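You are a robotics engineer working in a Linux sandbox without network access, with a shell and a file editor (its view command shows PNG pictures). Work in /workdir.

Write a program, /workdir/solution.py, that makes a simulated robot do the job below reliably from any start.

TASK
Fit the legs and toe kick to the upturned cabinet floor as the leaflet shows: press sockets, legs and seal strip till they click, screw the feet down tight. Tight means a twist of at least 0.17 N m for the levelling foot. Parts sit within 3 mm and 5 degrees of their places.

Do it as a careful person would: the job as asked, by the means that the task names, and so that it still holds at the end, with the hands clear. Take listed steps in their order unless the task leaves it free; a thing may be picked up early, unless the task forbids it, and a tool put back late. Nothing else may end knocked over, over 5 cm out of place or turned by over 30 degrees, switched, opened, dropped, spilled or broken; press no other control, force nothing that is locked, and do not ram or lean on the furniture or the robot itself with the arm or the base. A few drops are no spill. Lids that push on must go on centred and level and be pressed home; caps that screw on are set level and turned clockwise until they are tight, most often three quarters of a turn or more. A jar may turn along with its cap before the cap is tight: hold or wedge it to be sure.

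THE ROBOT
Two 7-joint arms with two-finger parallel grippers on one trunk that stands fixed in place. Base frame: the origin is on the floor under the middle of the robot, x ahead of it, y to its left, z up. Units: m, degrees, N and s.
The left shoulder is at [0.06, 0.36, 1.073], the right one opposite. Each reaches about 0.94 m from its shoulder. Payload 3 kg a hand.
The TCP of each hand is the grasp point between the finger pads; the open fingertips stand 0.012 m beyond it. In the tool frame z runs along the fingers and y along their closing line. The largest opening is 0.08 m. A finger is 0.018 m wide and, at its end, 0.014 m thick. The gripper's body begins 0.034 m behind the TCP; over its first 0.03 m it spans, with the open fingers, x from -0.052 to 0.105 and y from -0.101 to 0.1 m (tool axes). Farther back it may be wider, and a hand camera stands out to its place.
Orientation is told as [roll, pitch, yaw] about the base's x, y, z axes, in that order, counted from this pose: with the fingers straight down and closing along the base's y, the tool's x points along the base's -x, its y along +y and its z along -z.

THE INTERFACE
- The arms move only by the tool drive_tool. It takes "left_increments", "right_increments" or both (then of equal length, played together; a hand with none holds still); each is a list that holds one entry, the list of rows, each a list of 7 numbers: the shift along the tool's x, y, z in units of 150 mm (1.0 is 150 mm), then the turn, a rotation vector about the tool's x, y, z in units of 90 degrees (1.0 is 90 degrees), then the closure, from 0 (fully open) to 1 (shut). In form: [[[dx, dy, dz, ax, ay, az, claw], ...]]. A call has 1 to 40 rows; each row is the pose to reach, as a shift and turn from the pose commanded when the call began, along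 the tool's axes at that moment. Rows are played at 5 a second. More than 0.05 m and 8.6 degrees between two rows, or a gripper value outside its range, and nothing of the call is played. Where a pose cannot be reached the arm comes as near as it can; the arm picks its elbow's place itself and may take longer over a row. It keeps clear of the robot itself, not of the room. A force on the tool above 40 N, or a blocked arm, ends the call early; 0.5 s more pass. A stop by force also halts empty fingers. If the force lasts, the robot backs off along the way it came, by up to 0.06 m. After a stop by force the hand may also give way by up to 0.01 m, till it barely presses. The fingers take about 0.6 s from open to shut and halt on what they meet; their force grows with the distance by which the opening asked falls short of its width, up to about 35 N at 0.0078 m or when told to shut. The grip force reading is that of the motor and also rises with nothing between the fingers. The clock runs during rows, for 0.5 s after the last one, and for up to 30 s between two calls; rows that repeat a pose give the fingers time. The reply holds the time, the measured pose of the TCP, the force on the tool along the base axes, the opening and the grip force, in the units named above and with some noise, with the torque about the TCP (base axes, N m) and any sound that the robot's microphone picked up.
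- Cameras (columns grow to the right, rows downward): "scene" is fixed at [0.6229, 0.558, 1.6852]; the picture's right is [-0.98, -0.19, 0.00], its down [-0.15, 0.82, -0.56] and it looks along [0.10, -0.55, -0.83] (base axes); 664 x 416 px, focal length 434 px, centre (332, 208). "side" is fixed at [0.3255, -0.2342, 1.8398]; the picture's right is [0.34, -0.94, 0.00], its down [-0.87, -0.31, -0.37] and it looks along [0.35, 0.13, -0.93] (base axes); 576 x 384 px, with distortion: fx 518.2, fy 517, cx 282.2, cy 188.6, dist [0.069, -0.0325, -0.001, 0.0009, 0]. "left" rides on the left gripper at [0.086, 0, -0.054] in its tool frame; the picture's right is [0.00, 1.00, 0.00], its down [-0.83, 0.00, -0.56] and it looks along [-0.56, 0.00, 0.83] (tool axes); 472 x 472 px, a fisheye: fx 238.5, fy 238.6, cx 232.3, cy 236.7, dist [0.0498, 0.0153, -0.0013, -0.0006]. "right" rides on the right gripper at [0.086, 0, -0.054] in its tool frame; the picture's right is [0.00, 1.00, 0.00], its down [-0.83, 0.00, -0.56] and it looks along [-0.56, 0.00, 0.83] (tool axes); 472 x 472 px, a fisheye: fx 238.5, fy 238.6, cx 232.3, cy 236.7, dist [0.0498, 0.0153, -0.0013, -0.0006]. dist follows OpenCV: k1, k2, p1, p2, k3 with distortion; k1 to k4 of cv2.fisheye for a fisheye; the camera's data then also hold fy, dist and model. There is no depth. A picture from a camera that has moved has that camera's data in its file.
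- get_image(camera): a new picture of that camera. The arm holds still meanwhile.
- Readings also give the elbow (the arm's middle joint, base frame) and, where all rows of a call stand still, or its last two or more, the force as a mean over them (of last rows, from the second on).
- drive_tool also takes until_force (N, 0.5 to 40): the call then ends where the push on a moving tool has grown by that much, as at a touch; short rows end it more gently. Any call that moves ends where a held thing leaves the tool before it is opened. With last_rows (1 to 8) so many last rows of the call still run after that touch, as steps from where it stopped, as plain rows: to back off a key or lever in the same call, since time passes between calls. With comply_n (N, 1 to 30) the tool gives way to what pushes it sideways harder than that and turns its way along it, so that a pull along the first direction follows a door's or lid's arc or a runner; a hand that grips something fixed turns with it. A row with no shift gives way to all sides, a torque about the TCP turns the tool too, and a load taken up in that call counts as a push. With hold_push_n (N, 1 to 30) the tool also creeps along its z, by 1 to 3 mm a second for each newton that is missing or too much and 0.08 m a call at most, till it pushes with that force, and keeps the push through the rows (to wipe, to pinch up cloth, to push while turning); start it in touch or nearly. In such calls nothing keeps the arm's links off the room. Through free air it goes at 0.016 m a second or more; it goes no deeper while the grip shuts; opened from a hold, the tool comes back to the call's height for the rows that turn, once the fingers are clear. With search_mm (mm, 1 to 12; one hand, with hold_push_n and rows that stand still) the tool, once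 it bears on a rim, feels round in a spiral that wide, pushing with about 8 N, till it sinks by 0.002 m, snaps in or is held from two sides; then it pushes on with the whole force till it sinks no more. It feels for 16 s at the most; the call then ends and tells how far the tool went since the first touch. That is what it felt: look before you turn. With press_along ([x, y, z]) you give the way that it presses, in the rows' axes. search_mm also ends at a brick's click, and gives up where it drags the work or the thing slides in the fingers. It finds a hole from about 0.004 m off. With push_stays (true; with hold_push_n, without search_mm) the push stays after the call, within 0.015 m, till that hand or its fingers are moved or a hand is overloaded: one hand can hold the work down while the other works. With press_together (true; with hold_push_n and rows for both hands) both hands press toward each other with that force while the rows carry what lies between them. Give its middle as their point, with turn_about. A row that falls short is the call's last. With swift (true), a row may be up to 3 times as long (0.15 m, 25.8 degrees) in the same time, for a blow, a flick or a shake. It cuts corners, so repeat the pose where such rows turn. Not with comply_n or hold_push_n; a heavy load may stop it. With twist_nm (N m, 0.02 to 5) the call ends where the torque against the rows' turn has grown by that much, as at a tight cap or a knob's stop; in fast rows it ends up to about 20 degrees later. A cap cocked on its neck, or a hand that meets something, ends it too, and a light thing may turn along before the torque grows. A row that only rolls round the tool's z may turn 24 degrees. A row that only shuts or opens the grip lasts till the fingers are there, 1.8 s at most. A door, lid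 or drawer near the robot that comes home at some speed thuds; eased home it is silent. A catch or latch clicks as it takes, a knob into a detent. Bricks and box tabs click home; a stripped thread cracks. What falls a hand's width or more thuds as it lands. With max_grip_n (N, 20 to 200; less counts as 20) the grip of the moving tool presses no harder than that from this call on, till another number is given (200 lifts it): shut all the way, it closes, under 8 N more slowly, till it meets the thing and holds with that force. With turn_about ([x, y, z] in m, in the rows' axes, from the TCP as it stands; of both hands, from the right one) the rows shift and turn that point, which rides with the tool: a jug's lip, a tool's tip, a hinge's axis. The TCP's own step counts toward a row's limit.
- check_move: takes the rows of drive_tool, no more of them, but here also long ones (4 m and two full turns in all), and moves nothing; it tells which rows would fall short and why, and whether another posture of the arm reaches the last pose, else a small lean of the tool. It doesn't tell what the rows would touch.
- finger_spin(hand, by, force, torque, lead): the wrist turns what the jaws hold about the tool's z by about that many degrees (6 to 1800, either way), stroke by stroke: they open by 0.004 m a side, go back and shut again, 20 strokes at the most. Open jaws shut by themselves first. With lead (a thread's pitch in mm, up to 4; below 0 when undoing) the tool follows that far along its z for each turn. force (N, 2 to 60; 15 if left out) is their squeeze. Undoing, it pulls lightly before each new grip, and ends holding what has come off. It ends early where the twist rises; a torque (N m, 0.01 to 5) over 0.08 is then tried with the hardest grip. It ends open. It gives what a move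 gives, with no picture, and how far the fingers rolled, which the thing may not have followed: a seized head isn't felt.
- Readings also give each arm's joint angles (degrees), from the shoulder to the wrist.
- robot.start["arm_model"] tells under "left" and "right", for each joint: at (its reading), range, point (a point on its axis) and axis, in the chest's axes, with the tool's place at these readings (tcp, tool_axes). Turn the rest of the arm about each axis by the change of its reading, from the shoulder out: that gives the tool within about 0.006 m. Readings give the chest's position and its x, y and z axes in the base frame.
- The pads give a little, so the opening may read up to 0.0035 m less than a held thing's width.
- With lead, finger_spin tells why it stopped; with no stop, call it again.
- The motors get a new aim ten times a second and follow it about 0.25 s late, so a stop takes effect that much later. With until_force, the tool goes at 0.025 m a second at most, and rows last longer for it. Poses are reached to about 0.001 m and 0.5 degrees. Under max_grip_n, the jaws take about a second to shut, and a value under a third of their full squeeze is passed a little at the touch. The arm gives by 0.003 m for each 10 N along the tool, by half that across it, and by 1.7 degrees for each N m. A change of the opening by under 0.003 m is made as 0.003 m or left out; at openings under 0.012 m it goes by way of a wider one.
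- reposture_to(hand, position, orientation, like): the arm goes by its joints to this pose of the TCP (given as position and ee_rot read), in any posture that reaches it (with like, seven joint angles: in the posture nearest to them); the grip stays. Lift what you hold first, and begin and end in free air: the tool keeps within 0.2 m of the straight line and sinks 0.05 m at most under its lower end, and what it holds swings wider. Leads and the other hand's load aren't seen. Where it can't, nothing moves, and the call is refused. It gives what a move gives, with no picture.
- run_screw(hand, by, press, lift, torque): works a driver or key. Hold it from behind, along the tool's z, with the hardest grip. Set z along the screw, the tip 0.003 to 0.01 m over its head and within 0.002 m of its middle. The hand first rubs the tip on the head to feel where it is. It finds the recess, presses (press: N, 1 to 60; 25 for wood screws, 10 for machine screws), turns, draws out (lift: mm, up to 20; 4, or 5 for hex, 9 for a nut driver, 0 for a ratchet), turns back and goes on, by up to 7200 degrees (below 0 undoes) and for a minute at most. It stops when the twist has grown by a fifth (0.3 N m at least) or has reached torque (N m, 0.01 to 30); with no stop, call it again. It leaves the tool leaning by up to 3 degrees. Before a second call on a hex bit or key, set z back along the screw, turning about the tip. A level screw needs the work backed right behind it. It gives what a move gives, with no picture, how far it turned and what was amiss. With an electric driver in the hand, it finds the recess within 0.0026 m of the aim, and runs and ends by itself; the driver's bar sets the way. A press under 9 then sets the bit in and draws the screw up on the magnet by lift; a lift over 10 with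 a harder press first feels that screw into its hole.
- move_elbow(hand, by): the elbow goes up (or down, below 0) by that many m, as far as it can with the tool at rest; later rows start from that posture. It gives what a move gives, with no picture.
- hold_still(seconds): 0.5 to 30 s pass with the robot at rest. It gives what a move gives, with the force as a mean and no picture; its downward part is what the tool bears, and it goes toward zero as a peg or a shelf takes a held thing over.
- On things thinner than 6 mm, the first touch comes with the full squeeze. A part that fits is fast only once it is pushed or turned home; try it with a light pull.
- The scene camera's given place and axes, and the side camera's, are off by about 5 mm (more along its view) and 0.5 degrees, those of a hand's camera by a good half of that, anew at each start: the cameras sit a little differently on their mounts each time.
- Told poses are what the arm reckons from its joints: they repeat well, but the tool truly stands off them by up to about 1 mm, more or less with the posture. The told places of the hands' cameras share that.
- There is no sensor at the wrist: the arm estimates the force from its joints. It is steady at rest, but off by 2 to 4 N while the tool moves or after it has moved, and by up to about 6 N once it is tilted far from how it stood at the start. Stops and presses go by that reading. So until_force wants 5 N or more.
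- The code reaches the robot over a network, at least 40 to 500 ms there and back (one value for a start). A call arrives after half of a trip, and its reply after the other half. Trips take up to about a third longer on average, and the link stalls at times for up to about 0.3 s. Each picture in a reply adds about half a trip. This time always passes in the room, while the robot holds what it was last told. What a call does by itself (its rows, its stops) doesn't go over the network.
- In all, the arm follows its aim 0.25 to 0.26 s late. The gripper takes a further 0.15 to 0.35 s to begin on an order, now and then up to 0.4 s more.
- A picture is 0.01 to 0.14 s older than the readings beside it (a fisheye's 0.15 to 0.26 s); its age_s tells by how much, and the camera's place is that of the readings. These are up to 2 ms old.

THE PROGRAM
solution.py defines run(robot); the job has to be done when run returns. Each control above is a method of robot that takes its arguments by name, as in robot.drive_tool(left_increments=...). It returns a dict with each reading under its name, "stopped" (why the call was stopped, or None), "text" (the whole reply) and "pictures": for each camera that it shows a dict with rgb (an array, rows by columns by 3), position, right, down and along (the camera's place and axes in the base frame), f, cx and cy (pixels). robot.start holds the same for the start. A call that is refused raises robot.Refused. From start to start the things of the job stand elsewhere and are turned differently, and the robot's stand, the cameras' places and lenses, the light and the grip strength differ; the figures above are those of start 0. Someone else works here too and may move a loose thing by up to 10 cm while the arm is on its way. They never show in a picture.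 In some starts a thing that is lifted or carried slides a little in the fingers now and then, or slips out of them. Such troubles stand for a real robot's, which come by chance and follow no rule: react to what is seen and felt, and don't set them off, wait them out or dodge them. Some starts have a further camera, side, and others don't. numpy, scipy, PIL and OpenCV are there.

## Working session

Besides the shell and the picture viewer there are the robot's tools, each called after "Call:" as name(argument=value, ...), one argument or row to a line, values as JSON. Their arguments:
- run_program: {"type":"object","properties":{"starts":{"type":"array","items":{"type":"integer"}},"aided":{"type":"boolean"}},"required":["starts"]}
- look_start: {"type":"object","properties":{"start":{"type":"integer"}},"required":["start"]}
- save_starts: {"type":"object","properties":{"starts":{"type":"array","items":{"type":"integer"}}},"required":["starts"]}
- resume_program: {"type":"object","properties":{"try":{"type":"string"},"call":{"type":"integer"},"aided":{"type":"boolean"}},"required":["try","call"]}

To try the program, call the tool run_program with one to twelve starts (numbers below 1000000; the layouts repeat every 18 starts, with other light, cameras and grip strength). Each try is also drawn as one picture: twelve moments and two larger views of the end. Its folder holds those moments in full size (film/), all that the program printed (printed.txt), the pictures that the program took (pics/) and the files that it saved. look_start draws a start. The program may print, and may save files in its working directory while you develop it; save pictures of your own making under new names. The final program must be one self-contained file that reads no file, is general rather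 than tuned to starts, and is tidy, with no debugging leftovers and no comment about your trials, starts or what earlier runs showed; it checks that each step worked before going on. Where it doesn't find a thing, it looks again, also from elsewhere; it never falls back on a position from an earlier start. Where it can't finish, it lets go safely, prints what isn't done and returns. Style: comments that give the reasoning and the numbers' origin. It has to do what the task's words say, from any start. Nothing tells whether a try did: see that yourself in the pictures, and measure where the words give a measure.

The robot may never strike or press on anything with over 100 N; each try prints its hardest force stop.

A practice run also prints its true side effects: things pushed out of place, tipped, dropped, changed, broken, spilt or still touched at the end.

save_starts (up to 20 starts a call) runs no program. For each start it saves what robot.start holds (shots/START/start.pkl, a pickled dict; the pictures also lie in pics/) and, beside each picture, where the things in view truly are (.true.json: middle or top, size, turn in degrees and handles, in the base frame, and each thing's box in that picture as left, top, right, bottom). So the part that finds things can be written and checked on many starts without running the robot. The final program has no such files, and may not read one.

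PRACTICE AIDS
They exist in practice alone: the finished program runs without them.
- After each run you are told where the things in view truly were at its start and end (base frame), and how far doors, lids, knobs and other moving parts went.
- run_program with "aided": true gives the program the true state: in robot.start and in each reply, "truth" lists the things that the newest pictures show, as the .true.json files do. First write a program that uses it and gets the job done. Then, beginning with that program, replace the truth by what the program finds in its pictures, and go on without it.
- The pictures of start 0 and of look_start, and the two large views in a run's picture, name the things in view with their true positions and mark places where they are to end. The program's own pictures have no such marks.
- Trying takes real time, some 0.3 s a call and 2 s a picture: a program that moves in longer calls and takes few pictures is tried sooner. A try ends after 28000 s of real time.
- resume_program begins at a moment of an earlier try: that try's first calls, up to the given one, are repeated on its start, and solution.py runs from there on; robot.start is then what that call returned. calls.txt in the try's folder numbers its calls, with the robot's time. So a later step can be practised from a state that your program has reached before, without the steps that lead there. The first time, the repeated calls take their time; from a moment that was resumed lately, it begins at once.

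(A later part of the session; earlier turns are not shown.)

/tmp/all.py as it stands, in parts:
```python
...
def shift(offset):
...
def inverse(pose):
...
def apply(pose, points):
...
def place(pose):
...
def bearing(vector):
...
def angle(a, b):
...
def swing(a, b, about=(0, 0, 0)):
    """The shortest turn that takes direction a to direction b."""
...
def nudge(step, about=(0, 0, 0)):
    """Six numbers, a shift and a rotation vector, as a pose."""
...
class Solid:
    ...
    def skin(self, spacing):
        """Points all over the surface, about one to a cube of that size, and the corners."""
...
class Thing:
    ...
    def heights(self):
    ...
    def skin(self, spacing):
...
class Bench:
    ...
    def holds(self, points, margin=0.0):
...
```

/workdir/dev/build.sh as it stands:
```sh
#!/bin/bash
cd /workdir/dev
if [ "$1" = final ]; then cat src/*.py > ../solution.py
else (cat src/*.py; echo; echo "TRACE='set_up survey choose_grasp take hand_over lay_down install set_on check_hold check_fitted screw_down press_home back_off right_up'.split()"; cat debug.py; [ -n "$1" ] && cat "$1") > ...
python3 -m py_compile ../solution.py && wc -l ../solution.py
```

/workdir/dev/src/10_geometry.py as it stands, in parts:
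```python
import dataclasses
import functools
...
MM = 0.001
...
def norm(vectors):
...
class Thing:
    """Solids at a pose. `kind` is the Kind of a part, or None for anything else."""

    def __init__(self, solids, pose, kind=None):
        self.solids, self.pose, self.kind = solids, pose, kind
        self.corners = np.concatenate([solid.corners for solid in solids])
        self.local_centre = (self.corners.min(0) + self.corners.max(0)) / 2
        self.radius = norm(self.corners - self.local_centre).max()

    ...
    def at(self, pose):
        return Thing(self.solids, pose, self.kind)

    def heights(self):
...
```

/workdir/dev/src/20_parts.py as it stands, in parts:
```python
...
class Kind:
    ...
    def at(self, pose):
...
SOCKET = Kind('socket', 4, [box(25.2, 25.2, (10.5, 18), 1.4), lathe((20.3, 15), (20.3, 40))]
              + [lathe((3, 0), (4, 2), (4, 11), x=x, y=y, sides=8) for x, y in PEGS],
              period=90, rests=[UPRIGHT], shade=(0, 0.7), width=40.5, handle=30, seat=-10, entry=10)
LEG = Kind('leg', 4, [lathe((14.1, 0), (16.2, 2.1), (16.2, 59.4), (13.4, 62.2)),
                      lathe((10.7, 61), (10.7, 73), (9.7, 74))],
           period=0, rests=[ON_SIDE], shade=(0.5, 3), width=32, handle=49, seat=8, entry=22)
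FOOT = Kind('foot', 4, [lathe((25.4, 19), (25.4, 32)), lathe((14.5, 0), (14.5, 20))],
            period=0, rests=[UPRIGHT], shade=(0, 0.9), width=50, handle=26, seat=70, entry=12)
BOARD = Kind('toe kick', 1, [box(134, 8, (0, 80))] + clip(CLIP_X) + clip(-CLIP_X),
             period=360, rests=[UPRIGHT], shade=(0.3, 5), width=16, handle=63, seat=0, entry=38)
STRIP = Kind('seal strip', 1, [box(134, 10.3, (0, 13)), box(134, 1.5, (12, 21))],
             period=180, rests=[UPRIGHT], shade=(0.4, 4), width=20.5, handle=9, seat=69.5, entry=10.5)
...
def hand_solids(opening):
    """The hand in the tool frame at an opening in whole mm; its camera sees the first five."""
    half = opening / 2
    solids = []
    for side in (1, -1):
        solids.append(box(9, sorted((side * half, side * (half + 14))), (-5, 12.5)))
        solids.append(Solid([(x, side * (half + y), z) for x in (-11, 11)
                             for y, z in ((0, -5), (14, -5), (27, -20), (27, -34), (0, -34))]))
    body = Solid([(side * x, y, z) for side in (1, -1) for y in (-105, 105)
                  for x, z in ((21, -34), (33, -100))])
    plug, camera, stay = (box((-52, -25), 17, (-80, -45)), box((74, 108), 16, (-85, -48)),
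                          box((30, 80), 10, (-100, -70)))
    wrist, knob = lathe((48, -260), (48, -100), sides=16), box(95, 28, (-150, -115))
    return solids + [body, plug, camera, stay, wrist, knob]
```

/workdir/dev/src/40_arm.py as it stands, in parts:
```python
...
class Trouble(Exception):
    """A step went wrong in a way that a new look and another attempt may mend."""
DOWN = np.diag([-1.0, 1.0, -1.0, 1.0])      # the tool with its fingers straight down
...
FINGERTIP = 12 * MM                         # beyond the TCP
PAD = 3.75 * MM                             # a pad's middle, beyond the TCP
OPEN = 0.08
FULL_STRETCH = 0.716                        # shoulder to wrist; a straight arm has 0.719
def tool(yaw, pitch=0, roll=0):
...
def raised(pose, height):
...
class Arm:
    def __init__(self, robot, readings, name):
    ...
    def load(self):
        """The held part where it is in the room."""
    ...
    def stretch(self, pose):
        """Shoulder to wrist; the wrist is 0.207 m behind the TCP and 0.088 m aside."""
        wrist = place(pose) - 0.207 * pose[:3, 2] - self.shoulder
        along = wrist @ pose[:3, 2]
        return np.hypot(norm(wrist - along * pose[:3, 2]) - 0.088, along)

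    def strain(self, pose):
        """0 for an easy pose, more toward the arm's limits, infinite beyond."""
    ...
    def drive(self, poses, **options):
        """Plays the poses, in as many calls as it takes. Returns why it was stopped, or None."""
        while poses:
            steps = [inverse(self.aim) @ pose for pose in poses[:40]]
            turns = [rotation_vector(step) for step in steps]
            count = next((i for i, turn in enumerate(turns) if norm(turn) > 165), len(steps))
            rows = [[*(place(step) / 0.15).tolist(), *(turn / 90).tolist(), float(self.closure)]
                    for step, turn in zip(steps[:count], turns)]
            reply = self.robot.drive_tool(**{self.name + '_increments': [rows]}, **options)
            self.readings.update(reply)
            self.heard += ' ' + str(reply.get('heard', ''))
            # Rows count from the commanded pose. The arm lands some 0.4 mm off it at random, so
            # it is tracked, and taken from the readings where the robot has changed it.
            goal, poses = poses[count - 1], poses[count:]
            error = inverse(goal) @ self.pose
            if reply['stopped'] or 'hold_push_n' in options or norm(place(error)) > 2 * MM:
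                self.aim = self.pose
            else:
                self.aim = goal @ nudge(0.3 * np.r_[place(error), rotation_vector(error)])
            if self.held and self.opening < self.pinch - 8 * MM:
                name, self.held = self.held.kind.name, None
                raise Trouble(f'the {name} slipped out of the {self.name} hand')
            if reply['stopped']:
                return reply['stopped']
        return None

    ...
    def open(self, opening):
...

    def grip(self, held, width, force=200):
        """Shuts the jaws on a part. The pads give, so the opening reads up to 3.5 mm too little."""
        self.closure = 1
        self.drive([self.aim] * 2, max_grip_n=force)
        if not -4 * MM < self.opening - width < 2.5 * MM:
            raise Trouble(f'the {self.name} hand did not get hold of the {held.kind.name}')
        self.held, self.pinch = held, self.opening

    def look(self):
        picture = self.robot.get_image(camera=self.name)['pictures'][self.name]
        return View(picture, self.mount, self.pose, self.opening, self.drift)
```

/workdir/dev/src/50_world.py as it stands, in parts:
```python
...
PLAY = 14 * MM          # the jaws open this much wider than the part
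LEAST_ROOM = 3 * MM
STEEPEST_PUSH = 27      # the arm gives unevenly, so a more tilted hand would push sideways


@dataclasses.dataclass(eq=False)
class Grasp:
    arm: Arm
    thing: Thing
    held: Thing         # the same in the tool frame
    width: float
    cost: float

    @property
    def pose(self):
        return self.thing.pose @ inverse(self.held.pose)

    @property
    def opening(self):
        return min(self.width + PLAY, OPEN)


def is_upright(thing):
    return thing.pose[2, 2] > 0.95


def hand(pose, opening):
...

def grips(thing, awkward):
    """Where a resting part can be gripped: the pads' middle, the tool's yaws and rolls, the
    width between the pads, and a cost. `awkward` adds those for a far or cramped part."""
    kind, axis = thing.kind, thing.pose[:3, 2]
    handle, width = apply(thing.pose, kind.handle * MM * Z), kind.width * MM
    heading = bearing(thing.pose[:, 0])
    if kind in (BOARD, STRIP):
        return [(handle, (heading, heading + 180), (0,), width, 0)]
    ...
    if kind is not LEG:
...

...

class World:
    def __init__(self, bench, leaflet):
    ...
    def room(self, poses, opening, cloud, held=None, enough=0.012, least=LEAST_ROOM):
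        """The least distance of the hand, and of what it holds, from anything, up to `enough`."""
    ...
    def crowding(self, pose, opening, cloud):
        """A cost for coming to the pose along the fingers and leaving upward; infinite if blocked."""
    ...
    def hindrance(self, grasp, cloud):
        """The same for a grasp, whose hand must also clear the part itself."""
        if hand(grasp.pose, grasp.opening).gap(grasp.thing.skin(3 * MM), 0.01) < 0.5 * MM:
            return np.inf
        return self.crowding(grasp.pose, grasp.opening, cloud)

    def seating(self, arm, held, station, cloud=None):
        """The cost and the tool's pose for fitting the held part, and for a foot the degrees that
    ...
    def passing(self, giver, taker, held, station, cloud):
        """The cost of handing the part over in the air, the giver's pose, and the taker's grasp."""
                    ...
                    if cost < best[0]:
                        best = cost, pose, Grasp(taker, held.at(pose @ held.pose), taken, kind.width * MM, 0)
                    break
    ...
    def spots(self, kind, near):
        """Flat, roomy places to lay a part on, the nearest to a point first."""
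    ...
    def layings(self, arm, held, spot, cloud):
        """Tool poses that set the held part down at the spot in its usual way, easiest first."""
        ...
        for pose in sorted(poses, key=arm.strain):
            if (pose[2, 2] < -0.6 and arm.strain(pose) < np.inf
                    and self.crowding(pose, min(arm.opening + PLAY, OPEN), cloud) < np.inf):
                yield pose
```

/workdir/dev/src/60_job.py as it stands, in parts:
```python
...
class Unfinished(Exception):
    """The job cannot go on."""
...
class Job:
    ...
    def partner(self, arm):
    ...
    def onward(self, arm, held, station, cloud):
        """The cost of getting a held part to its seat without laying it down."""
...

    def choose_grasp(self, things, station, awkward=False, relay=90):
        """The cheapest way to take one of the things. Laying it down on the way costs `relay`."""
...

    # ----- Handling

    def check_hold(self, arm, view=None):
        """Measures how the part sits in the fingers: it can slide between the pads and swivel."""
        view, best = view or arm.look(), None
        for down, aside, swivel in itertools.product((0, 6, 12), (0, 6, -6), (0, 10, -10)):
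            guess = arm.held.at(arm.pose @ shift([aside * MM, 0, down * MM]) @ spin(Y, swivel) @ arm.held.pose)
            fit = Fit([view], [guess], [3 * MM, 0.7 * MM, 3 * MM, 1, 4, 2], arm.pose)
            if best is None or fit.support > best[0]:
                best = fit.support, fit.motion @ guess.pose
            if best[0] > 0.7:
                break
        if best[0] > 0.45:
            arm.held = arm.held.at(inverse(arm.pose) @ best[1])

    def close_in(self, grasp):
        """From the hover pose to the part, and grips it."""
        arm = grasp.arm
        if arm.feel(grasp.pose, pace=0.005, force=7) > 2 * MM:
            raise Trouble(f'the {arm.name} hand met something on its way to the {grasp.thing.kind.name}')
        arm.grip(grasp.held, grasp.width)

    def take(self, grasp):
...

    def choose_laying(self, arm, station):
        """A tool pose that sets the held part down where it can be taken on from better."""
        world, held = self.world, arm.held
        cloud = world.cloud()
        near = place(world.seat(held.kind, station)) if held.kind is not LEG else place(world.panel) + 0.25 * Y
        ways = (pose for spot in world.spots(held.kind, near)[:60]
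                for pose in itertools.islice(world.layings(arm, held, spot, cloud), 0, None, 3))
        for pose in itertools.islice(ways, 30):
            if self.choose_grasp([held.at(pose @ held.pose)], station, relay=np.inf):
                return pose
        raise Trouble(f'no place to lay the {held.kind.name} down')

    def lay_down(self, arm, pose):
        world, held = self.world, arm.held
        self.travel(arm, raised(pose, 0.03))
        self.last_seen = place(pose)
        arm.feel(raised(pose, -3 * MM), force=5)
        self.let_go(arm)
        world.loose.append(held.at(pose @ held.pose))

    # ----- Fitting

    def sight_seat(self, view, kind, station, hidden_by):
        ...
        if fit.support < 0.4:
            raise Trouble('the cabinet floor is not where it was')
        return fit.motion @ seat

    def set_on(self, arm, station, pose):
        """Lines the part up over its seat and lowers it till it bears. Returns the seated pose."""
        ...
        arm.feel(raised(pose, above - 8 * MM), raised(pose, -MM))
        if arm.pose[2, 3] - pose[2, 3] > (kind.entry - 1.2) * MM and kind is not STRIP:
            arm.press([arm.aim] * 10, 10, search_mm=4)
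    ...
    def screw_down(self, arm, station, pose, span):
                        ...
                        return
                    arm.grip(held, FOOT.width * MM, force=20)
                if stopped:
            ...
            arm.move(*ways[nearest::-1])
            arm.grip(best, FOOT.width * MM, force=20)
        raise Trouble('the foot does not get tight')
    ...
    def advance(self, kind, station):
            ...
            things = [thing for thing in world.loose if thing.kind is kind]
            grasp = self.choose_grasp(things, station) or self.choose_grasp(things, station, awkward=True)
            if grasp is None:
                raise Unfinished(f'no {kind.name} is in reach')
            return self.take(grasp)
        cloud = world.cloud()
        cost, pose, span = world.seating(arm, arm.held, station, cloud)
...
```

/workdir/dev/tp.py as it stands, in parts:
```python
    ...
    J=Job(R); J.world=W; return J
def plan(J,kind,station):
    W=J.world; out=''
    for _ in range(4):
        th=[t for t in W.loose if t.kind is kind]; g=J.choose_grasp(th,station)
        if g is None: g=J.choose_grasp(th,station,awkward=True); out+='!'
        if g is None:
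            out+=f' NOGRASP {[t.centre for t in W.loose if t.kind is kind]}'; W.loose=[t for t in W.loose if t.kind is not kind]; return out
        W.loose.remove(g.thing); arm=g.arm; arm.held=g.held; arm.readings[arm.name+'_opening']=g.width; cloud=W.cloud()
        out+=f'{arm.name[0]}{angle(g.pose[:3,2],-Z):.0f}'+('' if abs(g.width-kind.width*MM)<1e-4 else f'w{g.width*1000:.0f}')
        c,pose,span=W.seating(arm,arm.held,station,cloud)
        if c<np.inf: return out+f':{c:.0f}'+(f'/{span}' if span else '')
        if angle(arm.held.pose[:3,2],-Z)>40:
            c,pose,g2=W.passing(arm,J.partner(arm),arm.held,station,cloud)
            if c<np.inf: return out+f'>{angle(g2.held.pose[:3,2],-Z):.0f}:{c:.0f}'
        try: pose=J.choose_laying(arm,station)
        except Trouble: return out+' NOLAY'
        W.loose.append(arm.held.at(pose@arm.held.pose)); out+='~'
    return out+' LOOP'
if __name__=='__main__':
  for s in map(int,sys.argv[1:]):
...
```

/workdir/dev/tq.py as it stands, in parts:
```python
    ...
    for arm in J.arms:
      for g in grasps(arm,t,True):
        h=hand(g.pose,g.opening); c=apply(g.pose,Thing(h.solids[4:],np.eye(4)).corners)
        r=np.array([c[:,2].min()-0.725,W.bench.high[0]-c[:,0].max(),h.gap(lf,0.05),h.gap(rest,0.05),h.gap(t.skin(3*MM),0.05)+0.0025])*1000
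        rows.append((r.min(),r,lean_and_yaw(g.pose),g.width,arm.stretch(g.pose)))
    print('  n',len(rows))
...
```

View /workdir/v/a.png

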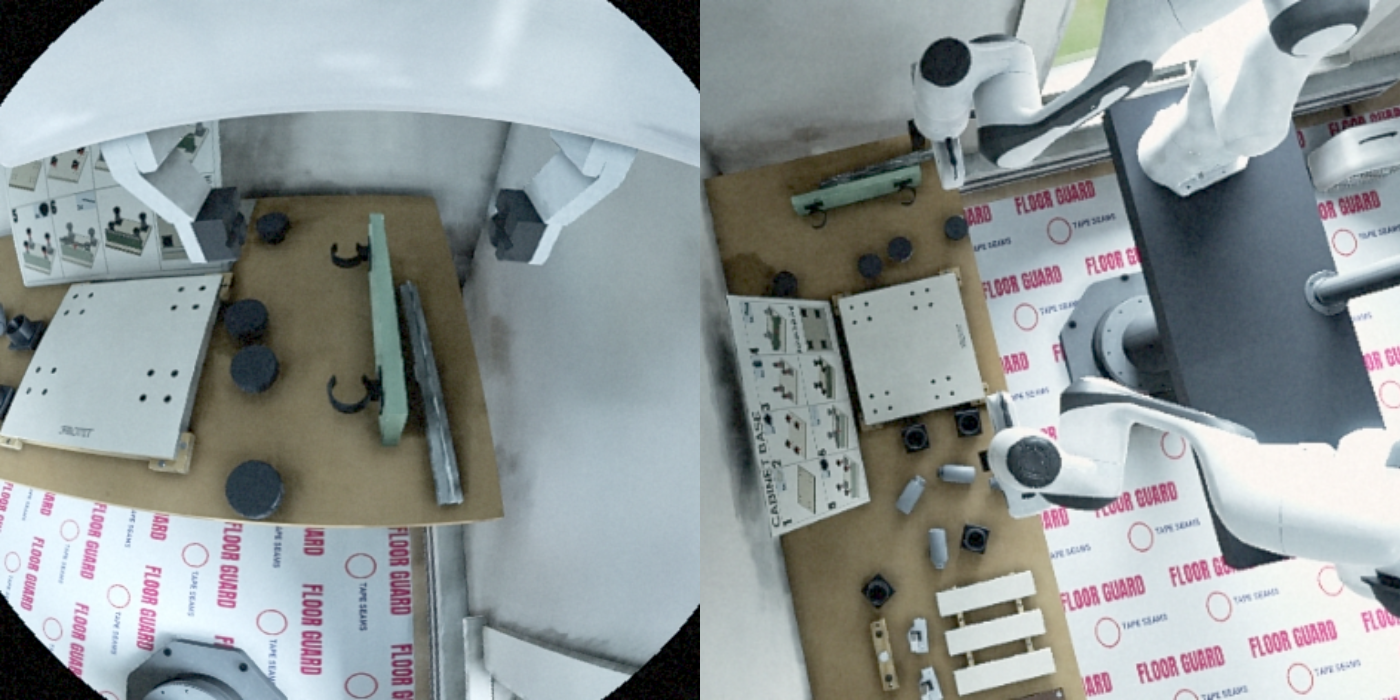

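```bash
cd /workdir/dev; python3 - <<'EOF'
p='src/20_parts.py'; s=open(p).read()
s=s.replace("for y in (-105, 105)","for y in (-102, 102)")
open(p,'w').write(s)

p='src/40_arm.py'; s=open(p).read()
a=s.index("    def grip(self"); b=s.index("    def look(self")
s=s[:a]+'''    def grip(self, held, force=200, square=True):
        """Shuts the jaws on a part. The pads give, so the opening reads up to 3.5 mm too little."""
        self.closure = 1
        self.drive([self.aim] * 2, max_grip_n=force)
        excess = self.opening / MM - held.kind.width
        if self.opening < 5 * MM or (square and not -4 < excess < 2.5):
            raise Trouble(f'the {self.name} hand did not get hold of the {held.kind.name}')
        self.held, self.pinch = held, self.opening

'''+s[b:]
s=s.replace("self.opening < self.pinch - 8 * MM","self.opening < self.pinch / 3")
open(p,'w').write(s)

p='src/50_world.py'; s=open(p).read()
s=s.replace("STEEPEST_PUSH = 27 ","STEEPEST_PUSH = 22 ")
a=s.index("@dataclasses.dataclass(eq=False)\nclass Grasp"); b=s.index("def is_upright")
s=s[:a]+'''@dataclasses.dataclass(eq=False)
class Grasp:
    arm: Arm
    thing: Thing
    held: Thing         # the same in the tool frame
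    cost: float = 0.0
    square: bool = True     # else the shutting jaws will shove or turn the part

    @property
    def pose(self):
        return self.thing.pose @ inverse(self.held.pose)

    @property
    def opening(self):
        return self.thing.kind.width * MM + PLAY if self.square else OPEN


'''+s[b:]
a=s.index("def grips(thing, awkward):"); b=s.index("class World:")
s=s[:a]+'''def headings(thing):
    """The yaws at which the jaws close squarely on a resting part."""
    if thing.kind in (BOARD, STRIP):
        return bearing(thing.pose[:, 0]) + np.array([0, 180])
    if abs(thing.pose[2, 2]) > 0.95:
        return bearing(thing.pose[:, 0]) + np.arange(0, 360, 15)
    return bearing(thing.pose[:, 2]) + np.array([0, 180])


def reach_for(arm, thing, pose, cost, square):
    """The grasp at that pose, if the arm gets there. The fingertips must stay off the ground, and
    off a socket's plate, so it may have to lie a little higher."""
    floor = thing.heights()[0] + (20 * MM if thing.kind is SOCKET and is_upright(thing) else 2 * MM)
    aside = (thing.kind.width * MM + PLAY if square else OPEN) / 2 + 14 * MM
    lift = max(floor - pose[2] @ [0, 0, FINGERTIP, 1] + abs(pose[2, :2]) @ [9 * MM, aside], 0)
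    pose = raised(pose, lift)
    if lift < 6 * MM and (strain := arm.strain(pose)) < np.inf:
        yield Grasp(arm, thing, thing.at(inverse(pose) @ thing.pose), cost + strain + lift / MM, square)


def square_grasps(arm, thing):
    """The ways to take a resting part without disturbing it."""
    lying_leg = thing.kind is LEG and not is_upright(thing)
    # A leg is taken near its plain end, which leaves room for the other hand.
    point = apply(thing.pose, (16 if lying_leg else thing.kind.handle) * MM * Z)
    for yaw, pitch, roll in itertools.product(headings(thing), range(-40, 41, 5),
                                              (0, -10, 10) if lying_leg else (0,)):
        pose = shift(point) @ tool(yaw, pitch, roll) @ shift(-PAD * Z)
        yield from reach_for(arm, thing, pose, abs(pitch) + 2 * abs(roll), True)


def awkward_grasps(arm, thing):
    """Ways to get a far or cramped part out of its corner: anywhere along it, askew, with the
    edges of the pads, or off centre between wide open jaws. Too many for a grid, so sampled."""
    random, yaws = np.random.default_rng(0), headings(thing)
    middle, run, most_skew = thing.kind.handle * Z, 0 * Z, 8
    if thing.kind is LEG and not is_upright(thing):
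        middle, run, most_skew = 31 * Z, 26 * Z, 55
    elif thing.kind in (BOARD, STRIP):
        run = 70 * X
    for _ in range(12000):
        along, skew, pitch, roll, *off = random.uniform(-1, 1, 7) * [1, most_skew, 50, 13, 5, 20, 4]
        pose = (shift(apply(thing.pose, (middle + along * run) * MM))
                @ tool(random.choice(yaws) + skew, pitch, roll) @ shift(np.array(off) * MM - PAD * Z))
        cost = 0.3 * abs(pitch) + abs(skew) + abs(roll) + np.abs(off) @ [2, 1, 2]
        yield from reach_for(arm, thing, pose, cost, False)


'''+s[b:]
s=s.replace('''        if hand(grasp.pose, grasp.opening).gap(grasp.thing.skin(3 * MM), 0.01) < 0.5 * MM:
            return np.inf
''','''        own = hand(grasp.pose, grasp.opening).gap(grasp.thing.skin(3 * MM), 0.01)
        if own < (0.5 if grasp.square else 2.5) * MM:
            return np.inf
''')
s=s.replace("Grasp(taker, held.at(pose @ held.pose), taken, kind.width * MM, 0)","Grasp(taker, held.at(pose @ held.pose), taken)")
s=s.replace('''            if (pose[2, 2] < -0.6 and arm.strain(pose) < np.inf
                    and self.crowding(pose, min(arm.opening + PLAY, OPEN), cloud) < np.inf):
                yield pose''','''            laid = held.at(pose @ held.pose)
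            if (pose[2, 2] < -0.6 and arm.strain(pose) < 20 and laid.gap(cloud, 0.01) > 2 * MM
                    and self.bench.holds(apply(laid.pose, laid.corners)).all()
                    and self.crowding(pose, min(arm.opening + PLAY, OPEN), cloud) < 10):
                yield pose''')
open(p,'w').write(s)

p='src/60_job.py'; s=open(p).read()
a=s.index("    def choose_grasp(self"); b=s.index("    # ----- Handling")
s=s[:a]+'''    def choose_grasp(self, things, ways, station=..., limit=np.inf):
        """The cheapest of the ways to take one of the things. If a station is given, the part has
        to get there without being laid down, and that counts too."""
        world, options, known, best = self.world, [], {}, None
        for thing, arm in itertools.product(things, self.arms):
            cloud = world.cloud(without=thing)
            for grasp in ways(arm, thing):
                upright = station is not ... and is_upright(thing)
                options.append((grasp.cost + (world.seating(arm, grasp.held, station)[0] if upright else 0),
                                grasp, cloud))
        for least, grasp, cloud in sorted(options, key=lambda option: option[0]):
            if least >= limit:
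                break
            grasp.cost += world.hindrance(grasp, cloud)
            if grasp.cost < limit and station is not ...:
                # Grasps that hold the part alike, but for its symmetry, go on alike.
                pose, period = grasp.held.pose, grasp.thing.kind.period
                key = (grasp.arm, *pose[:3, 2].round(2), *place(pose).round(3),
                       period and round(bearing(pose[1, :3])) % period)
                if key not in known:
                    known[key] = self.onward(grasp.arm, grasp.held, station, cloud)
                grasp.cost += known[key]
            if grasp.cost < limit:
                best, limit = grasp, grasp.cost
        return best

'''+s[b:]
a=s.index("    def choose_laying(self"); b=s.index("    def lay_down(self")
s=s[:a]+'''    def choose_laying(self, arm, station):
        """A tool pose that sets the held part down where it can be taken on from best."""
        world, held = self.world, arm.held
        cloud = world.cloud()
        near = place(world.panel) + [-0.03, 0.25 * arm.side, 0]
        if held.kind is SOCKET:
            near = place(world.panel)
        ways = (pose for spot in world.spots(held.kind, near)[:80:2]
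                for pose in itertools.islice(world.layings(arm, held, spot, cloud), 0, None, 3))
        best, limit = None, 100
        for count, pose in enumerate(itertools.islice(ways, 24)):
            grasp = self.choose_grasp([held.at(pose @ held.pose)], square_grasps, station, limit)
            if grasp:
                best, limit = pose, grasp.cost
            if limit < 25 + 5 * count:
                break
        if best is None:
            raise Trouble(f'no place to lay the {held.kind.name} down')
        return best

'''+s[b:]
a=s.index("    def check_hold(self"); b=s.index("    def close_in(self")
s=s[:a]+'''    def check_hold(self, arm, view=None):
        """Measures how the part sits in the fingers. One picture hardly tells its distance, so it
        is taken to sit about as before, unless a slide between the pads fits clearly better."""
        view = view or arm.look()
        fit = Fit([view], [arm.load], [0.5 * MM, 1.5 * MM, 0.25 * MM, 0.3, 0.4, 1.5], arm.pose)
        support, pose = fit.support + 0.12, fit.motion @ arm.load.pose
        for down, aside, swivel in itertools.product((0, 6, 12), (0, 6, -6), (0, 12, -12)):
            if support > 0.85:
                break
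            guess = arm.held.at(arm.pose @ nudge(np.array([aside * MM, 0, down * MM, 0, swivel, 0])) @ arm.held.pose)
            fit = Fit([view], [guess], [3 * MM, 1.5 * MM, 3 * MM, 1, 5, 3], arm.pose)
            if fit.support > support:
                support, pose = fit.support, fit.motion @ guess.pose
        if support > 0.5:
            arm.held = arm.held.at(inverse(arm.pose) @ pose)

'''+s[b:]
s=s.replace("        arm.grip(grasp.held, grasp.width)\n","""        arm.grip(grasp.held, square=grasp.square)
        if not grasp.square:    # the jaws have centred it, and if they shut to its width, turned it
            pose = shift(-apply(arm.held.pose, arm.held.solids[0].centre) * Y) @ arm.held.pose
            if arm.opening / MM < arm.held.kind.width + 2:
                pose = swing(pose[:3, 2], pose[:3, 2] * [1, 0, 1]) @ pose
            arm.held = arm.held.at(pose)
""")
s=s.replace("arm.grip(held, FOOT.width * MM, force=20)","arm.grip(held, force=20)").replace("arm.grip(best, FOOT.width * MM, force=20)","arm.grip(best, force=20)")
s=s.replace("""            grasp = self.choose_grasp(things, station) or self.choose_grasp(things, station, awkward=True)
            if grasp is None:
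                raise Unfinished(f'no {kind.name} is in reach')
            return self.take(grasp)
""","""            grasp = self.choose_grasp(things, square_grasps, station)
            if grasp:
                return self.take(grasp)
            grasp = self.choose_grasp(things, square_grasps) or self.choose_grasp(things, awkward_grasps)
            if grasp is None:
                raise Unfinished(f'no {kind.name} is in reach')
            self.take(grasp)
            return self.lay_down(grasp.arm, self.choose_laying(grasp.arm, station))
""")
s=s.replace("""            raise Trouble('the cabinet floor is not where it was')
        return fit.motion @ seat""","""            raise Trouble('the cabinet floor is not where it was')
        # The panel has 2 mm of play between its corner blocks; the bench keeps its height.
        world.bench.panel = raised(fit.motion @ world.panel, -fit.step[2])
        return fit.motion @ seat""")
s=s.replace("if arm.pose[2, 3] - pose[2, 3] > (kind.entry - 1.2) * MM and kind is not STRIP:","if arm.pose[2, 3] - pose[2, 3] > {SOCKET: 5, LEG: 8, BOARD: 5, FOOT: 11.5, STRIP: 99}[kind] * MM:")
open(p,'w').write(s)

s=open('tp.py').read()
a=s.index("def plan("); b=s.index("if __name__")
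s=s[:a]+'''def plan(J,kind,station):
    W=J.world; out=''
    for _ in range(4):
        th=[t for t in W.loose if t.kind is kind]; g=J.choose_grasp(th,square_grasps,station); direct=g is not None
        g=g or J.choose_grasp(th,square_grasps) or J.choose_grasp(th,awkward_grasps)
        if g is None:
            out+=f' NOGRASP {[t.centre for t in W.loose if t.kind is kind]}'; W.loose=[t for t in W.loose if t.kind is not kind]; return out
        W.loose.remove(g.thing); arm=g.arm; arm.held=g.held; arm.readings[arm.name+'_opening']=kind.width*MM; cloud=W.cloud()
        out+=f'{arm.name[0]}{angle(g.pose[:3,2],-Z):.0f}'+('' if g.square else f'!({g.cost:.0f},{W.room([g.pose],OPEN,cloud)*1000:.0f}mm,{np.degrees(np.arcsin(g.held.pose[1,2])):.0f}deg)')
        if direct:
            c,pose,span=W.seating(arm,arm.held,station,cloud)
            if c<np.inf: return out+f':{c:.0f}'+(f'/{span}' if span else '')
            c,pose,g2=W.passing(arm,J.partner(arm),arm.held,station,cloud)
            return out+f'>{angle(g2.held.pose[:3,2],-Z):.0f}:{c:.0f}'
        try: pose=J.choose_laying(arm,station)
        except Trouble: return out+' NOLAY'
        W.loose.append(arm.held.at(pose@arm.held.pose)); out+='~'
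    return out+' LOOP'
'''+s[b:]
open('tp.py','w').write(s)
EOF
export OMP_NUM_THREADS=1 OPENBLAS_NUM_THREADS=1; (python3 tp.py 0 1 2 3 4 5 6 7 8 > /tmp/p1.txt 2>&1 &) ; sleep 3; timeout 560 python3 tp.py 9 10 11 12 13 14 15 16 17 > /tmp/p2.txt 2>&1; sleep 30; cat /tmp/p1.txt /tmp/p2.txt
```

```text
0 18s l5:16 r10:12 l0:0 l30~r0:0 | l0>10:13 l5>0:1 r10>0:1 l32!(59,8mm,15deg)~l0>0:1 | r0:1 | r5:27/135 r0:9/255 r5:15/240 r15:27/240 | r0:10
1 19s l5:16 r0:0 l0:0 l5:16 | l0>10:13 l0>0:1 l0>0:1 l31!(94,5mm,-20deg)~l0>0:1 | r0:1 | r5:27/135 r0:9/255 r0:9/240 r15:27/240 | r0:10
2 13s l5:16 r20:27 l0:0 l5:16 | l0>10:13 l0>0:1 l10>0:1 l15>0:1 | r0:1 | r5:27/135 r0:9/255 r0:9/240 r0:9/255 | r0:10
3 17s l5:16 l0~r0:0 l0:0 l5:16 | r0>10:11 l0>0:1 l10>0:1 l30!(42,12mm,-10deg)~l0>0:1 | r0:1 | r5:27/135 r0:9/255 r0:9/240 r15:27/240 | r0:10
4 13s l5:16 r0:0 l0:0 r0:0 | l0>10:13 l0>0:1 l0>0:1 l10>0:1 | r0:1 | r5:27/135 r0:9/255 r0:9/240  NOGRASP [array([ 0.94, -0.31,  0.74])] | r0:10
5 23s r20:29 r15:20 l0:0 l30~r0:0 | l0>20:22 l0>0:4 l10>0:1 l18~l0>0:1 | r0:1 | r10:47/75 r0:9/255 r0:9/255 r20:35/240 | r0:10
6 12s l5:16 l0~r0:0 l0:0 l5:16 | l0>10:13 l0>0:1 r0>0:1 l27>0:1 | r0:1 | r5:27/135 r0:9/255 r0:9/240 r10:21/255 | r0:10
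7 18s l5:16 r0:1 l0:0 l10:13 | r0>10:11 l0>0:1 l0>0:1 l0>0:1 | r0:1 | r5:27/135 r0:9/255 r0:9/240  NOGRASP [array([ 0.91, -0.28,  0.74])] | r0:10
8 18s l5:16 r0:0 l0:0 l5:16 | r0>10:11 l0>0:1 l0~r0>0:1 l27!(74,12mm,-21deg)~l0>0:1 | r0:1 | r5:27/135 r0:9/255 r0:9/240 r10:21/255 | r0:10
9 12s l5:16 r0:0 l0:0 l5:16 | l0>10:13 l0>0:1 l0>0:1 l0>0:1 | r0:1 | r5:27/135 r0:9/255 r0:9/240 r15:27/240 | r0:10
10 21s l5:16 r5:6 l0:0 l5:16 | r0>10:11 l0~l0>0:1 l5~r0>0:1 l50!(84,3mm,-9deg) NOLAY | r0:1 | r5:27/135 r0:9/255 r0:9/240 r25:42/225 | r0:10
11 14s l5:16 r0:0 l0:0 l5:16 | l0>10:13 l10>0:1 l0~r0>0:1 l27!(111,9mm,-43deg)~l0>0:1 | r0:1 | r5:27/135 r0:9/255 r0:9/240 r30:58/120 | r0:10
12 13s l5:16 r0:0 l0:0 l37!(63,5mm,3deg)~r0:0 | l0>10:13 l0>0:1 l0>0:1 l0>0:1 | r0:1 | r5:27/135 r0:9/255 r0:9/240 r25:42/225 | r0:10
13 14s l5:16 r0:0 l0:0 r0:0 | r0>10:11 l0>0:1 l0>0:1  NOGRASP [array([0.94, 0.29, 0.74])] | r0:1 | r5:27/135 r0:9/255 r0:9/240 r15:27/240 | r0:10
14 15s l5:16 r0:1 l0:0 l5:16 | r0>10:11 l0>0:1 r0>0:1 l28!(89,12mm,-31deg)~l0>0:1 | r0:1 | r5:27/135 r0:9/255 r0:9/240 r25:42/225 | r0:10
15 24s l5:16 r0:1 l0:0 r5:5 | l0>10:13 l0>0:1 l41~l0>0:1 l3!(31,4mm,-1deg)~l0>0:1 | r0:1 | r5:27/135 r0:9/255 r0:9/240 r5:15/255 | r0:10
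16 15s l5:16 r0:0 l0:0 l5:16 | r0>10:11 l0>0:1 l0>0:1 l22>0:1 | r0:1 | r5:27/135 r0:9/255 r0:9/240 r20:36/225 | r0:10
17 16s l5:16 r0:0 l0:0 l5:16 | l0>10:13 l0>0:1 l15>0:1 l43!(67,10mm,-30deg) NOLAY | r0:1 | r5:27/135 r0:9/255 r0:9/240 r15:27/240 | r0:10
```

```bash
cd /workdir/dev; python3 - <<'EOF'
p='src/40_arm.py'; s=open(p).read()
s=s.replace('''        wrist = place(pose) - 0.207 * pose[:3, 2] - self.shoulder
        along = wrist @ pose[:3, 2]
        return np.hypot(norm(wrist - along * pose[:3, 2]) - 0.088, along)''','''        fingers = pose[..., :3, 2]
        wrist = pose[..., :3, 3] - 0.207 * fingers - self.shoulder
        return np.hypot(norm(np.cross(wrist, fingers)) - 0.088, (wrist * fingers).sum(-1))''')
open(p,'w').write(s)
p='src/50_world.py'; s=open(p).read()
a=s.index("def reach_for("); b=s.index("class World:")
s=s[:a]+'''def feasible(arm, thing, points, angles, offsets, costs, square):
    """Grasps from arrays of points on the part, the tool's yaw, pitch and roll, and the pads'
    offsets from the points. Only those that the arm reaches are kept, 3000 at the most."""
    poses = np.tile(DOWN, (len(angles), 1, 1))
    poses[:, :3, :3] = Rotation.from_euler('ZYX', angles, degrees=True).as_matrix() @ DOWN[:3, :3]
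    poses[:, :3, 3] = points + np.einsum('nij,nj->ni', poses[:, :3, :3], offsets - PAD * Z)
    # The fingertips must stay off the ground, and off a socket's plate: the hand may go higher.
    floor = thing.heights()[0] + (20 * MM if thing.kind is SOCKET and is_upright(thing) else 2 * MM)
    aside = (thing.kind.width * MM + PLAY if square else OPEN) / 2 + 14 * MM
    lifts = np.maximum(floor - poses[:, 2] @ [0, 0, FINGERTIP, 1] + abs(poses[:, 2, :2]) @ [9 * MM, aside], 0)
    poses[:, 2, 3] += lifts
    for i in np.flatnonzero((lifts < 6 * MM) & (arm.stretch(poses) < FULL_STRETCH))[:3000]:
        cost = costs[i] + arm.strain(poses[i]) + lifts[i] / MM
        if cost < np.inf:
            yield Grasp(arm, thing, thing.at(inverse(poses[i]) @ thing.pose), cost, square)


def square_grasps(arm, thing):
    """The ways to take a resting part without disturbing it."""
    lying_leg = thing.kind is LEG and not is_upright(thing)
    # A leg is taken near its plain end, which leaves room for the other hand.
    point = apply(thing.pose, (16 if lying_leg else thing.kind.handle) * MM * Z)
    angles = np.array(list(itertools.product(headings(thing), range(-40, 41, 5),
                                             (0, -10, 10) if lying_leg else (0,))))
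    return feasible(arm, thing, point, angles, 0 * angles, abs(angles) @ [0, 1, 2], True)


def awkward_grasps(arm, thing):
    """Ways to get a far or cramped part out of its corner: anywhere along it, askew, with the
    edges of the pads, or off centre between wide open jaws. Too many for a grid, so sampled."""
    middle, run, most_skew = thing.kind.handle * Z, 0 * Z, 8
    if thing.kind is LEG and not is_upright(thing):
        middle, run, most_skew = 31 * Z, 26 * Z, 55
    elif thing.kind in (BOARD, STRIP):
        run = 70 * X
    random, count = np.random.default_rng(0), 300000
    points = apply(thing.pose, (middle + random.uniform(-1, 1, (count, 1)) * run) * MM)
    angles = random.uniform(-1, 1, (count, 3)) * [most_skew, 50, 13]
    offsets = random.uniform(-1, 1, (count, 3)) * [5, OPEN / MM / 2 - thing.kind.width / 2 - 3, 4]
    costs = abs(angles) @ [1, 0.3, 1] + abs(offsets) @ [2, 1, 2]
    angles[:, 0] += random.choice(headings(thing), count)
    return feasible(arm, thing, points, angles, offsets * MM, costs, False)


'''+s[b:]
s=s.replace("min(arm.opening + PLAY, OPEN), cloud) < 10)","min(arm.opening + PLAY, OPEN), cloud) < np.inf)")
open(p,'w').write(s)
p='src/10_geometry.py'; s=open(p).read()
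s=s.replace('''    def __init__(self, solids, pose, kind=None):
        self.solids, self.pose, self.kind = solids, pose, kind
''','''    def __init__(self, solids, pose, kind=None):
        self.solids, self.pose, self.kind = solids, pose, kind
''').replace("        return Thing(self.solids, pose, self.kind)\n","""        twin = copy.copy(self)
        twin.pose = pose
        return twin
""").replace("import dataclasses","import copy\nimport dataclasses")
open(p,'w').write(s)
EOF
export OMP_NUM_THREADS=1 OPENBLAS_NUM_THREADS=1; (python3 tp.py 0 1 4 7 8 > /tmp/p1.txt 2>&1 &) ; sleep 3; timeout 560 python3 tp.py 10 11 12 13 17 > /tmp/p2.txt 2>&1; sleep 10; cat /tmp/p1.txt /tmp/p2.txt
```

```text
0 17s l5:16 r10:12 l0:0 l30~r0:0 | l0>10:13 l5>0:1 r10>0:1 l46!(51,8mm,8deg)~l0>0:1 | r0:1 | r5:27/135 r0:9/255 r5:15/240 r15:27/240 | r0:10
1 13s l5:16 r0:0 l0:0 l5:16 | l0>10:13 l0>0:1 l0>0:1 l42!(65,11mm,13deg)~l0>0:1 | r0:1 | r5:27/135 r0:9/255 r0:9/240 r15:27/240 | r0:10
4 15s l5:16 r0:0 l0:0 r0:0 | l0>10:13 l0>0:1 l0>0:1 l10>0:1 | r0:1 | r5:27/135 r0:9/255 r0:9/240  NOGRASP [array([ 0.94, -0.31,  0.74])] | r0:10
7 19s l5:16 r0:1 l0:0 l10:13 | r0>10:11 l0>0:1 l0>0:1 l0>0:1 | r0:1 | r5:27/135 r0:9/255 r0:9/240  NOGRASP [array([ 0.91, -0.28,  0.74])] | r0:10
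8 16s l5:16 r0:0 l0:0 l5:16 | r0>10:11 l0>0:1 l0~r0>0:1 l26!(81,12mm,-22deg)~l0>0:1 | r0:1 | r5:27/135 r0:9/255 r0:9/240 r10:21/255 | r0:10
10 21s l5:16 r5:6 l0:0 l5:16 | r0>10:11 l0~l0>0:1 l5~r0>0:1 l40!(79,9mm,-21deg)~l0>0:1 | r0:1 | r5:27/135 r0:9/255 r0:9/240 r25:42/225 | r0:10
11 13s l5:16 r0:0 l0:0 l5:16 | l0>10:13 l10>0:1 l0~r0>0:1 l29!(99,10mm,-34deg)~l0>0:1 | r0:1 | r5:27/135 r0:9/255 r0:9/240 r30:58/120 | r0:10
12 15s l5:16 r0:0 l0:0 l34!(61,5mm,1deg)~r0:0 | l0>10:13 l0>0:1 l0>0:1 l0>0:1 | r0:1 | r5:27/135 r0:9/255 r0:9/240 r25:42/225 | r0:10
13 16s l5:16 r0:0 l0:0 r0:0 | r0>10:11 l0>0:1 l0>0:1 l34!(115,8mm,-35deg)~l0>0:1 | r0:1 | r5:27/135 r0:9/255 r0:9/240 r15:27/240 | r0:10
17 13s l5:16 r0:0 l0:0 l5:16 | l0>10:13 l0>0:1 l15>0:1 l36!(67,9mm,-25deg)~l0>0:1 | r0:1 | r5:27/135 r0:9/255 r0:9/240 r15:27/240 | r0:10
```

```bash
cd /workdir/dev; sed -i 's/for s,kind,at in .*/for s,kind,at in ((4,FOOT,(0.94,-0.31)),(7,FOOT,(0.91,-0.28))):/; s/grasps(arm,t,True)/awkward_grasps(arm,t)/; s/,g.width,/,apply(g.held.pose,[0,0,0.026])[1],/; s/+0.0025\]/+0.0005]/' tq.py; python3 tq.py; ./build.sh
```

```text
4 foot [ 940. -311.  736.] axis -102.0 leaflet [838. -30. 720.] []
  n 2715
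   table,wall,leaflet,rest,self [ 8. 58.  1. 49.  4.] lean [ 22. -46.] yaw -164 w -10 stretch 0.712
   table,wall,leaflet,rest,self [ 0. 56. -0. 50. 10.] lean [ 15. -33.] yaw 31 w -5 stretch 0.716
   table,wall,leaflet,rest,self [ 1. 48. -0. 50.  6.] lean [ 14. -32.] yaw 41 w -9 stretch 0.716
   table,wall,leaflet,rest,self [12. 54. -0. 50.  9.] lean [ 25. -44.] yaw -162 w 5 stretch 0.714
7 foot [ 911. -276.  736.] axis -113.0 leaflet [838. -30. 720.] []
  n 2553
   table,wall,leaflet,rest,self [14. 46.  3. 50. 10.] lean [ 21. -19.] yaw 62 w -5 stretch 0.714
   table,wall,leaflet,rest,self [ 2. 41.  4. 50. 10.] lean [ 28. -23.] yaw 63 w 5 stretch 0.716
   table,wall,leaflet,rest,self [ 9. 52.  1. 50. 11.] lean [ 18. -26.] yaw 54 w 3 stretch 0.705
   table,wall,leaflet,rest,self [12. 57.  1. 50.  6.] lean [ 20. -24.] yaw 40 w 10 stretch 0.712
1634 ../solution.py
```

Call:
run_program(
  starts=[7,4],
  aided=true,
)

```text
start 7: the program ran to its end; ended at 279 s after 141 calls; force stops 0; side effects: cl leg4 is still touched; picture: runs/024_start7/film.png
truly, at the start (base frame, m): toe kick board middle [0.72, -0.403, 0.76], turned 1.0 degrees; leg socket middle [0.608, 0.094, 0.74], turned 176.0 degrees; leg socket middle [0.862, 0.374, 0.74], turned -59.0 degrees; leg socket middle [0.721, 0.099, 0.74], turned -88.0 degrees; leg socket middle [0.651, 0.319, 0.74], turned 153.0 degrees; cabinet leg middle [0.755, 0.205, 0.736], turned -135.0 degrees; cabinet leg middle [0.658, 0.185, 0.736], turned -17.0 degrees; cabinet leg middle [0.727, 0.321, 0.736], turned 83.0 degrees; cabinet leg middle [0.559, 0.224, 0.736], turned -3.0 degrees; levelling foot middle [0.537, -0.309, 0.736], turned 40.0 degrees; levelling foot middle [0.663, -0.292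, 0.736], turned -3.0 degrees; levelling foot middle [0.731, -0.271, 0.736], turned 178.0 degrees; levelling foot middle [0.911, -0.276, 0.736], turned -113.0 degrees; floor seal strip middle [0.66, -0.476, 0.73], turned -176.0 degrees; cabinet floor panel middle [0.688, -0.085, 0.729], turned -90.0 degrees; door plank middle [0.655, 0.428, 0.732], turned 0.0 degrees
truly, at the end (base frame, m): toe kick board middle [0.72, -0.403, 0.76], turned 1.0 degrees; leg socket middle [0.772, -0.181, 0.748], turned 90.0 degrees; leg socket middle [0.642, -0.181, 0.748], turned -90.0 degrees; leg socket middle [0.642, 0.009, 0.748], turned -90.0 degrees; leg socket middle [0.772, 0.009, 0.748], turned -180.0 degrees; cabinet leg middle [0.755, 0.205, 0.736], turned -135.0 degrees; cabinet leg middle [0.658, 0.185, 0.736], turned -17.0 degrees; cabinet leg middle [0.727, 0.321, 0.736], turned 83.0 degrees; cabinet leg middle [0.679, -0.117, 0.897], turned -83.0 degrees; levelling foot middle [0.537, -0.309, 0.736], turned 40.0 degrees; levelling foot middle [0.663, -0.292, 0.736], turned -3.0 degrees; levelling foot middle [0.731, -0.271, 0.736], turned 178.0 degrees; levelling foot middle [0.911, -0.276, 0.736], turned -113.0 degrees; floor seal strip middle [0.66, -0.476, 0.73], turned -176.0 degrees; cabinet floor panel middle [0.687, -0.086, 0.729], turned -90.0 degrees; cabinet leg leaflet middle [0.932, -0.012, 0.853], turned -91.0 degrees
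Trouble: the socket slipped out of the left hand.
Trouble: the right arm did not get there (stopped in row 18 (right hand): the arm was blocked; the commanded pose is now the measured one).
Trouble: the right arm did not get there (stopped in row 2 (right hand): the arm was blocked; the commanded pose is now the measured one).
    job.work()
    ~~~~~~~~^^
  File "solution.py", line 1538, in work
    self.back_off()
    ~~~~~~~~~~~~~^^
  File "solution.py", line 1615, in g
    r = f(self, *a, **k); dt = time.process_time() - t
  File "solution.py", line 1525, in back_off
    arm.move(raised(arm.aim, 0.04))
    ~~~~~~~~^^^^^^^^^^^^^^^^^^^^^^^
  File "solution.py", line 826, in move
    raise Trouble(f'the {self.name} arm did not get there ({stopped or "out of reach"})')
<run_path>.Trouble: the right arm did not get there (stopped in row 2 (right hand): the arm was blocked; the commanded pose is now the measured one)

start 4: the program ran to its end; ended at 393 s after 207 calls; force stops 0; side effects: none; picture: runs/024_start4/film.png
truly, at the start (base frame, m): toe kick board middle [0.694, -0.404, 0.76], turned 178.0 degrees; leg socket middle [0.689, 0.338, 0.74], turned 41.0 degrees; leg socket middle [0.57, 0.112, 0.74], turned 34.0 degrees; leg socket middle [0.579, 0.207, 0.74], turned 27.0 degrees; leg socket middle [0.572, 0.306, 0.74], turned 163.0 degrees; cabinet leg middle [0.731, 0.132, 0.736], turned -48.0 degrees; cabinet leg middle [0.873, 0.308, 0.736], turned 26.0 degrees; cabinet leg middle [0.755, 0.226, 0.736], turned -128.0 degrees; cabinet leg middle [0.654, 0.209, 0.736], turned -79.0 degrees; levelling foot middle [0.579, -0.321, 0.736], turned 86.0 degrees; levelling foot middle [0.678, -0.322, 0.736], turned -97.0 degrees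; levelling foot middle [0.765, -0.311, 0.736], turned -94.0 degrees; levelling foot middle [0.94, -0.311, 0.736], turned -102.0 degrees; floor seal strip middle [0.665, -0.491, 0.73], turned 8.0 degrees; door plank middle [0.655, 0.428, 0.732], turned 0.0 degrees
truly, at the end (base frame, m): toe kick board middle [0.694, -0.404, 0.76], turned 178.0 degrees; leg socket middle [0.642, -0.181, 0.748], turned 0.0 degrees; leg socket middle [0.772, -0.181, 0.748], turned 0.0 degrees; leg socket middle [0.642, 0.009, 0.748], turned 0.0 degrees; leg socket middle [0.772, 0.009, 0.748], turned -180.0 degrees; cabinet leg middle [0.642, 0.009, 0.783], turned 75.0 degrees; cabinet leg middle [0.873, 0.308, 0.736], turned 26.0 degrees; cabinet leg middle [0.772, -0.181, 0.783], turned 60.0 degrees; cabinet leg middle [0.772, 0.009, 0.783], turned 44.0 degrees; levelling foot middle [0.579, -0.321, 0.736], turned 86.0 degrees; levelling foot middle [0.678, -0.322, 0.736], turned -97.0 degrees; levelling foot middle [0.765, -0.311, 0.736], turned -94.0 degrees; levelling foot middle [0.94, -0.311, 0.736], turned -102.0 degrees; floor seal strip middle [0.665, -0.491, 0.73], turned 8.0 degrees; cabinet floor panel middle [0.687, -0.086, 0.729], turned -90.0 degrees; door plank middle [0.655, 0.428, 0.732], turned 0.0 degrees
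Trouble: the right arm did not get there (stopped in row 7 (right hand): the arm was blocked (forearm on something outside); the commanded pose is now the measured one).
 File "solution.py", line 1538, in work
    self.back_off()
    ~~~~~~~~~~~~~^^
  File "solution.py", line 1615, in g
    r = f(self, *a, **k); dt = time.process_time() - t
  File "solution.py", line 1528, in back_off
    arm.move(backed(arm.aim, 0.04))
    ~~~~~~~~^^^^^^^^^^^^^^^^^^^^^^^
  File "solution.py", line 826, in move
    raise Trouble(f'the {self.name} arm did not get there ({stopped or "out of reach"})')
<run_path>.Trouble: the right arm did not get there (stopped in row 2 (right hand): the arm was blocked (forearm on something outside); the commanded pose is now the measured one)
```

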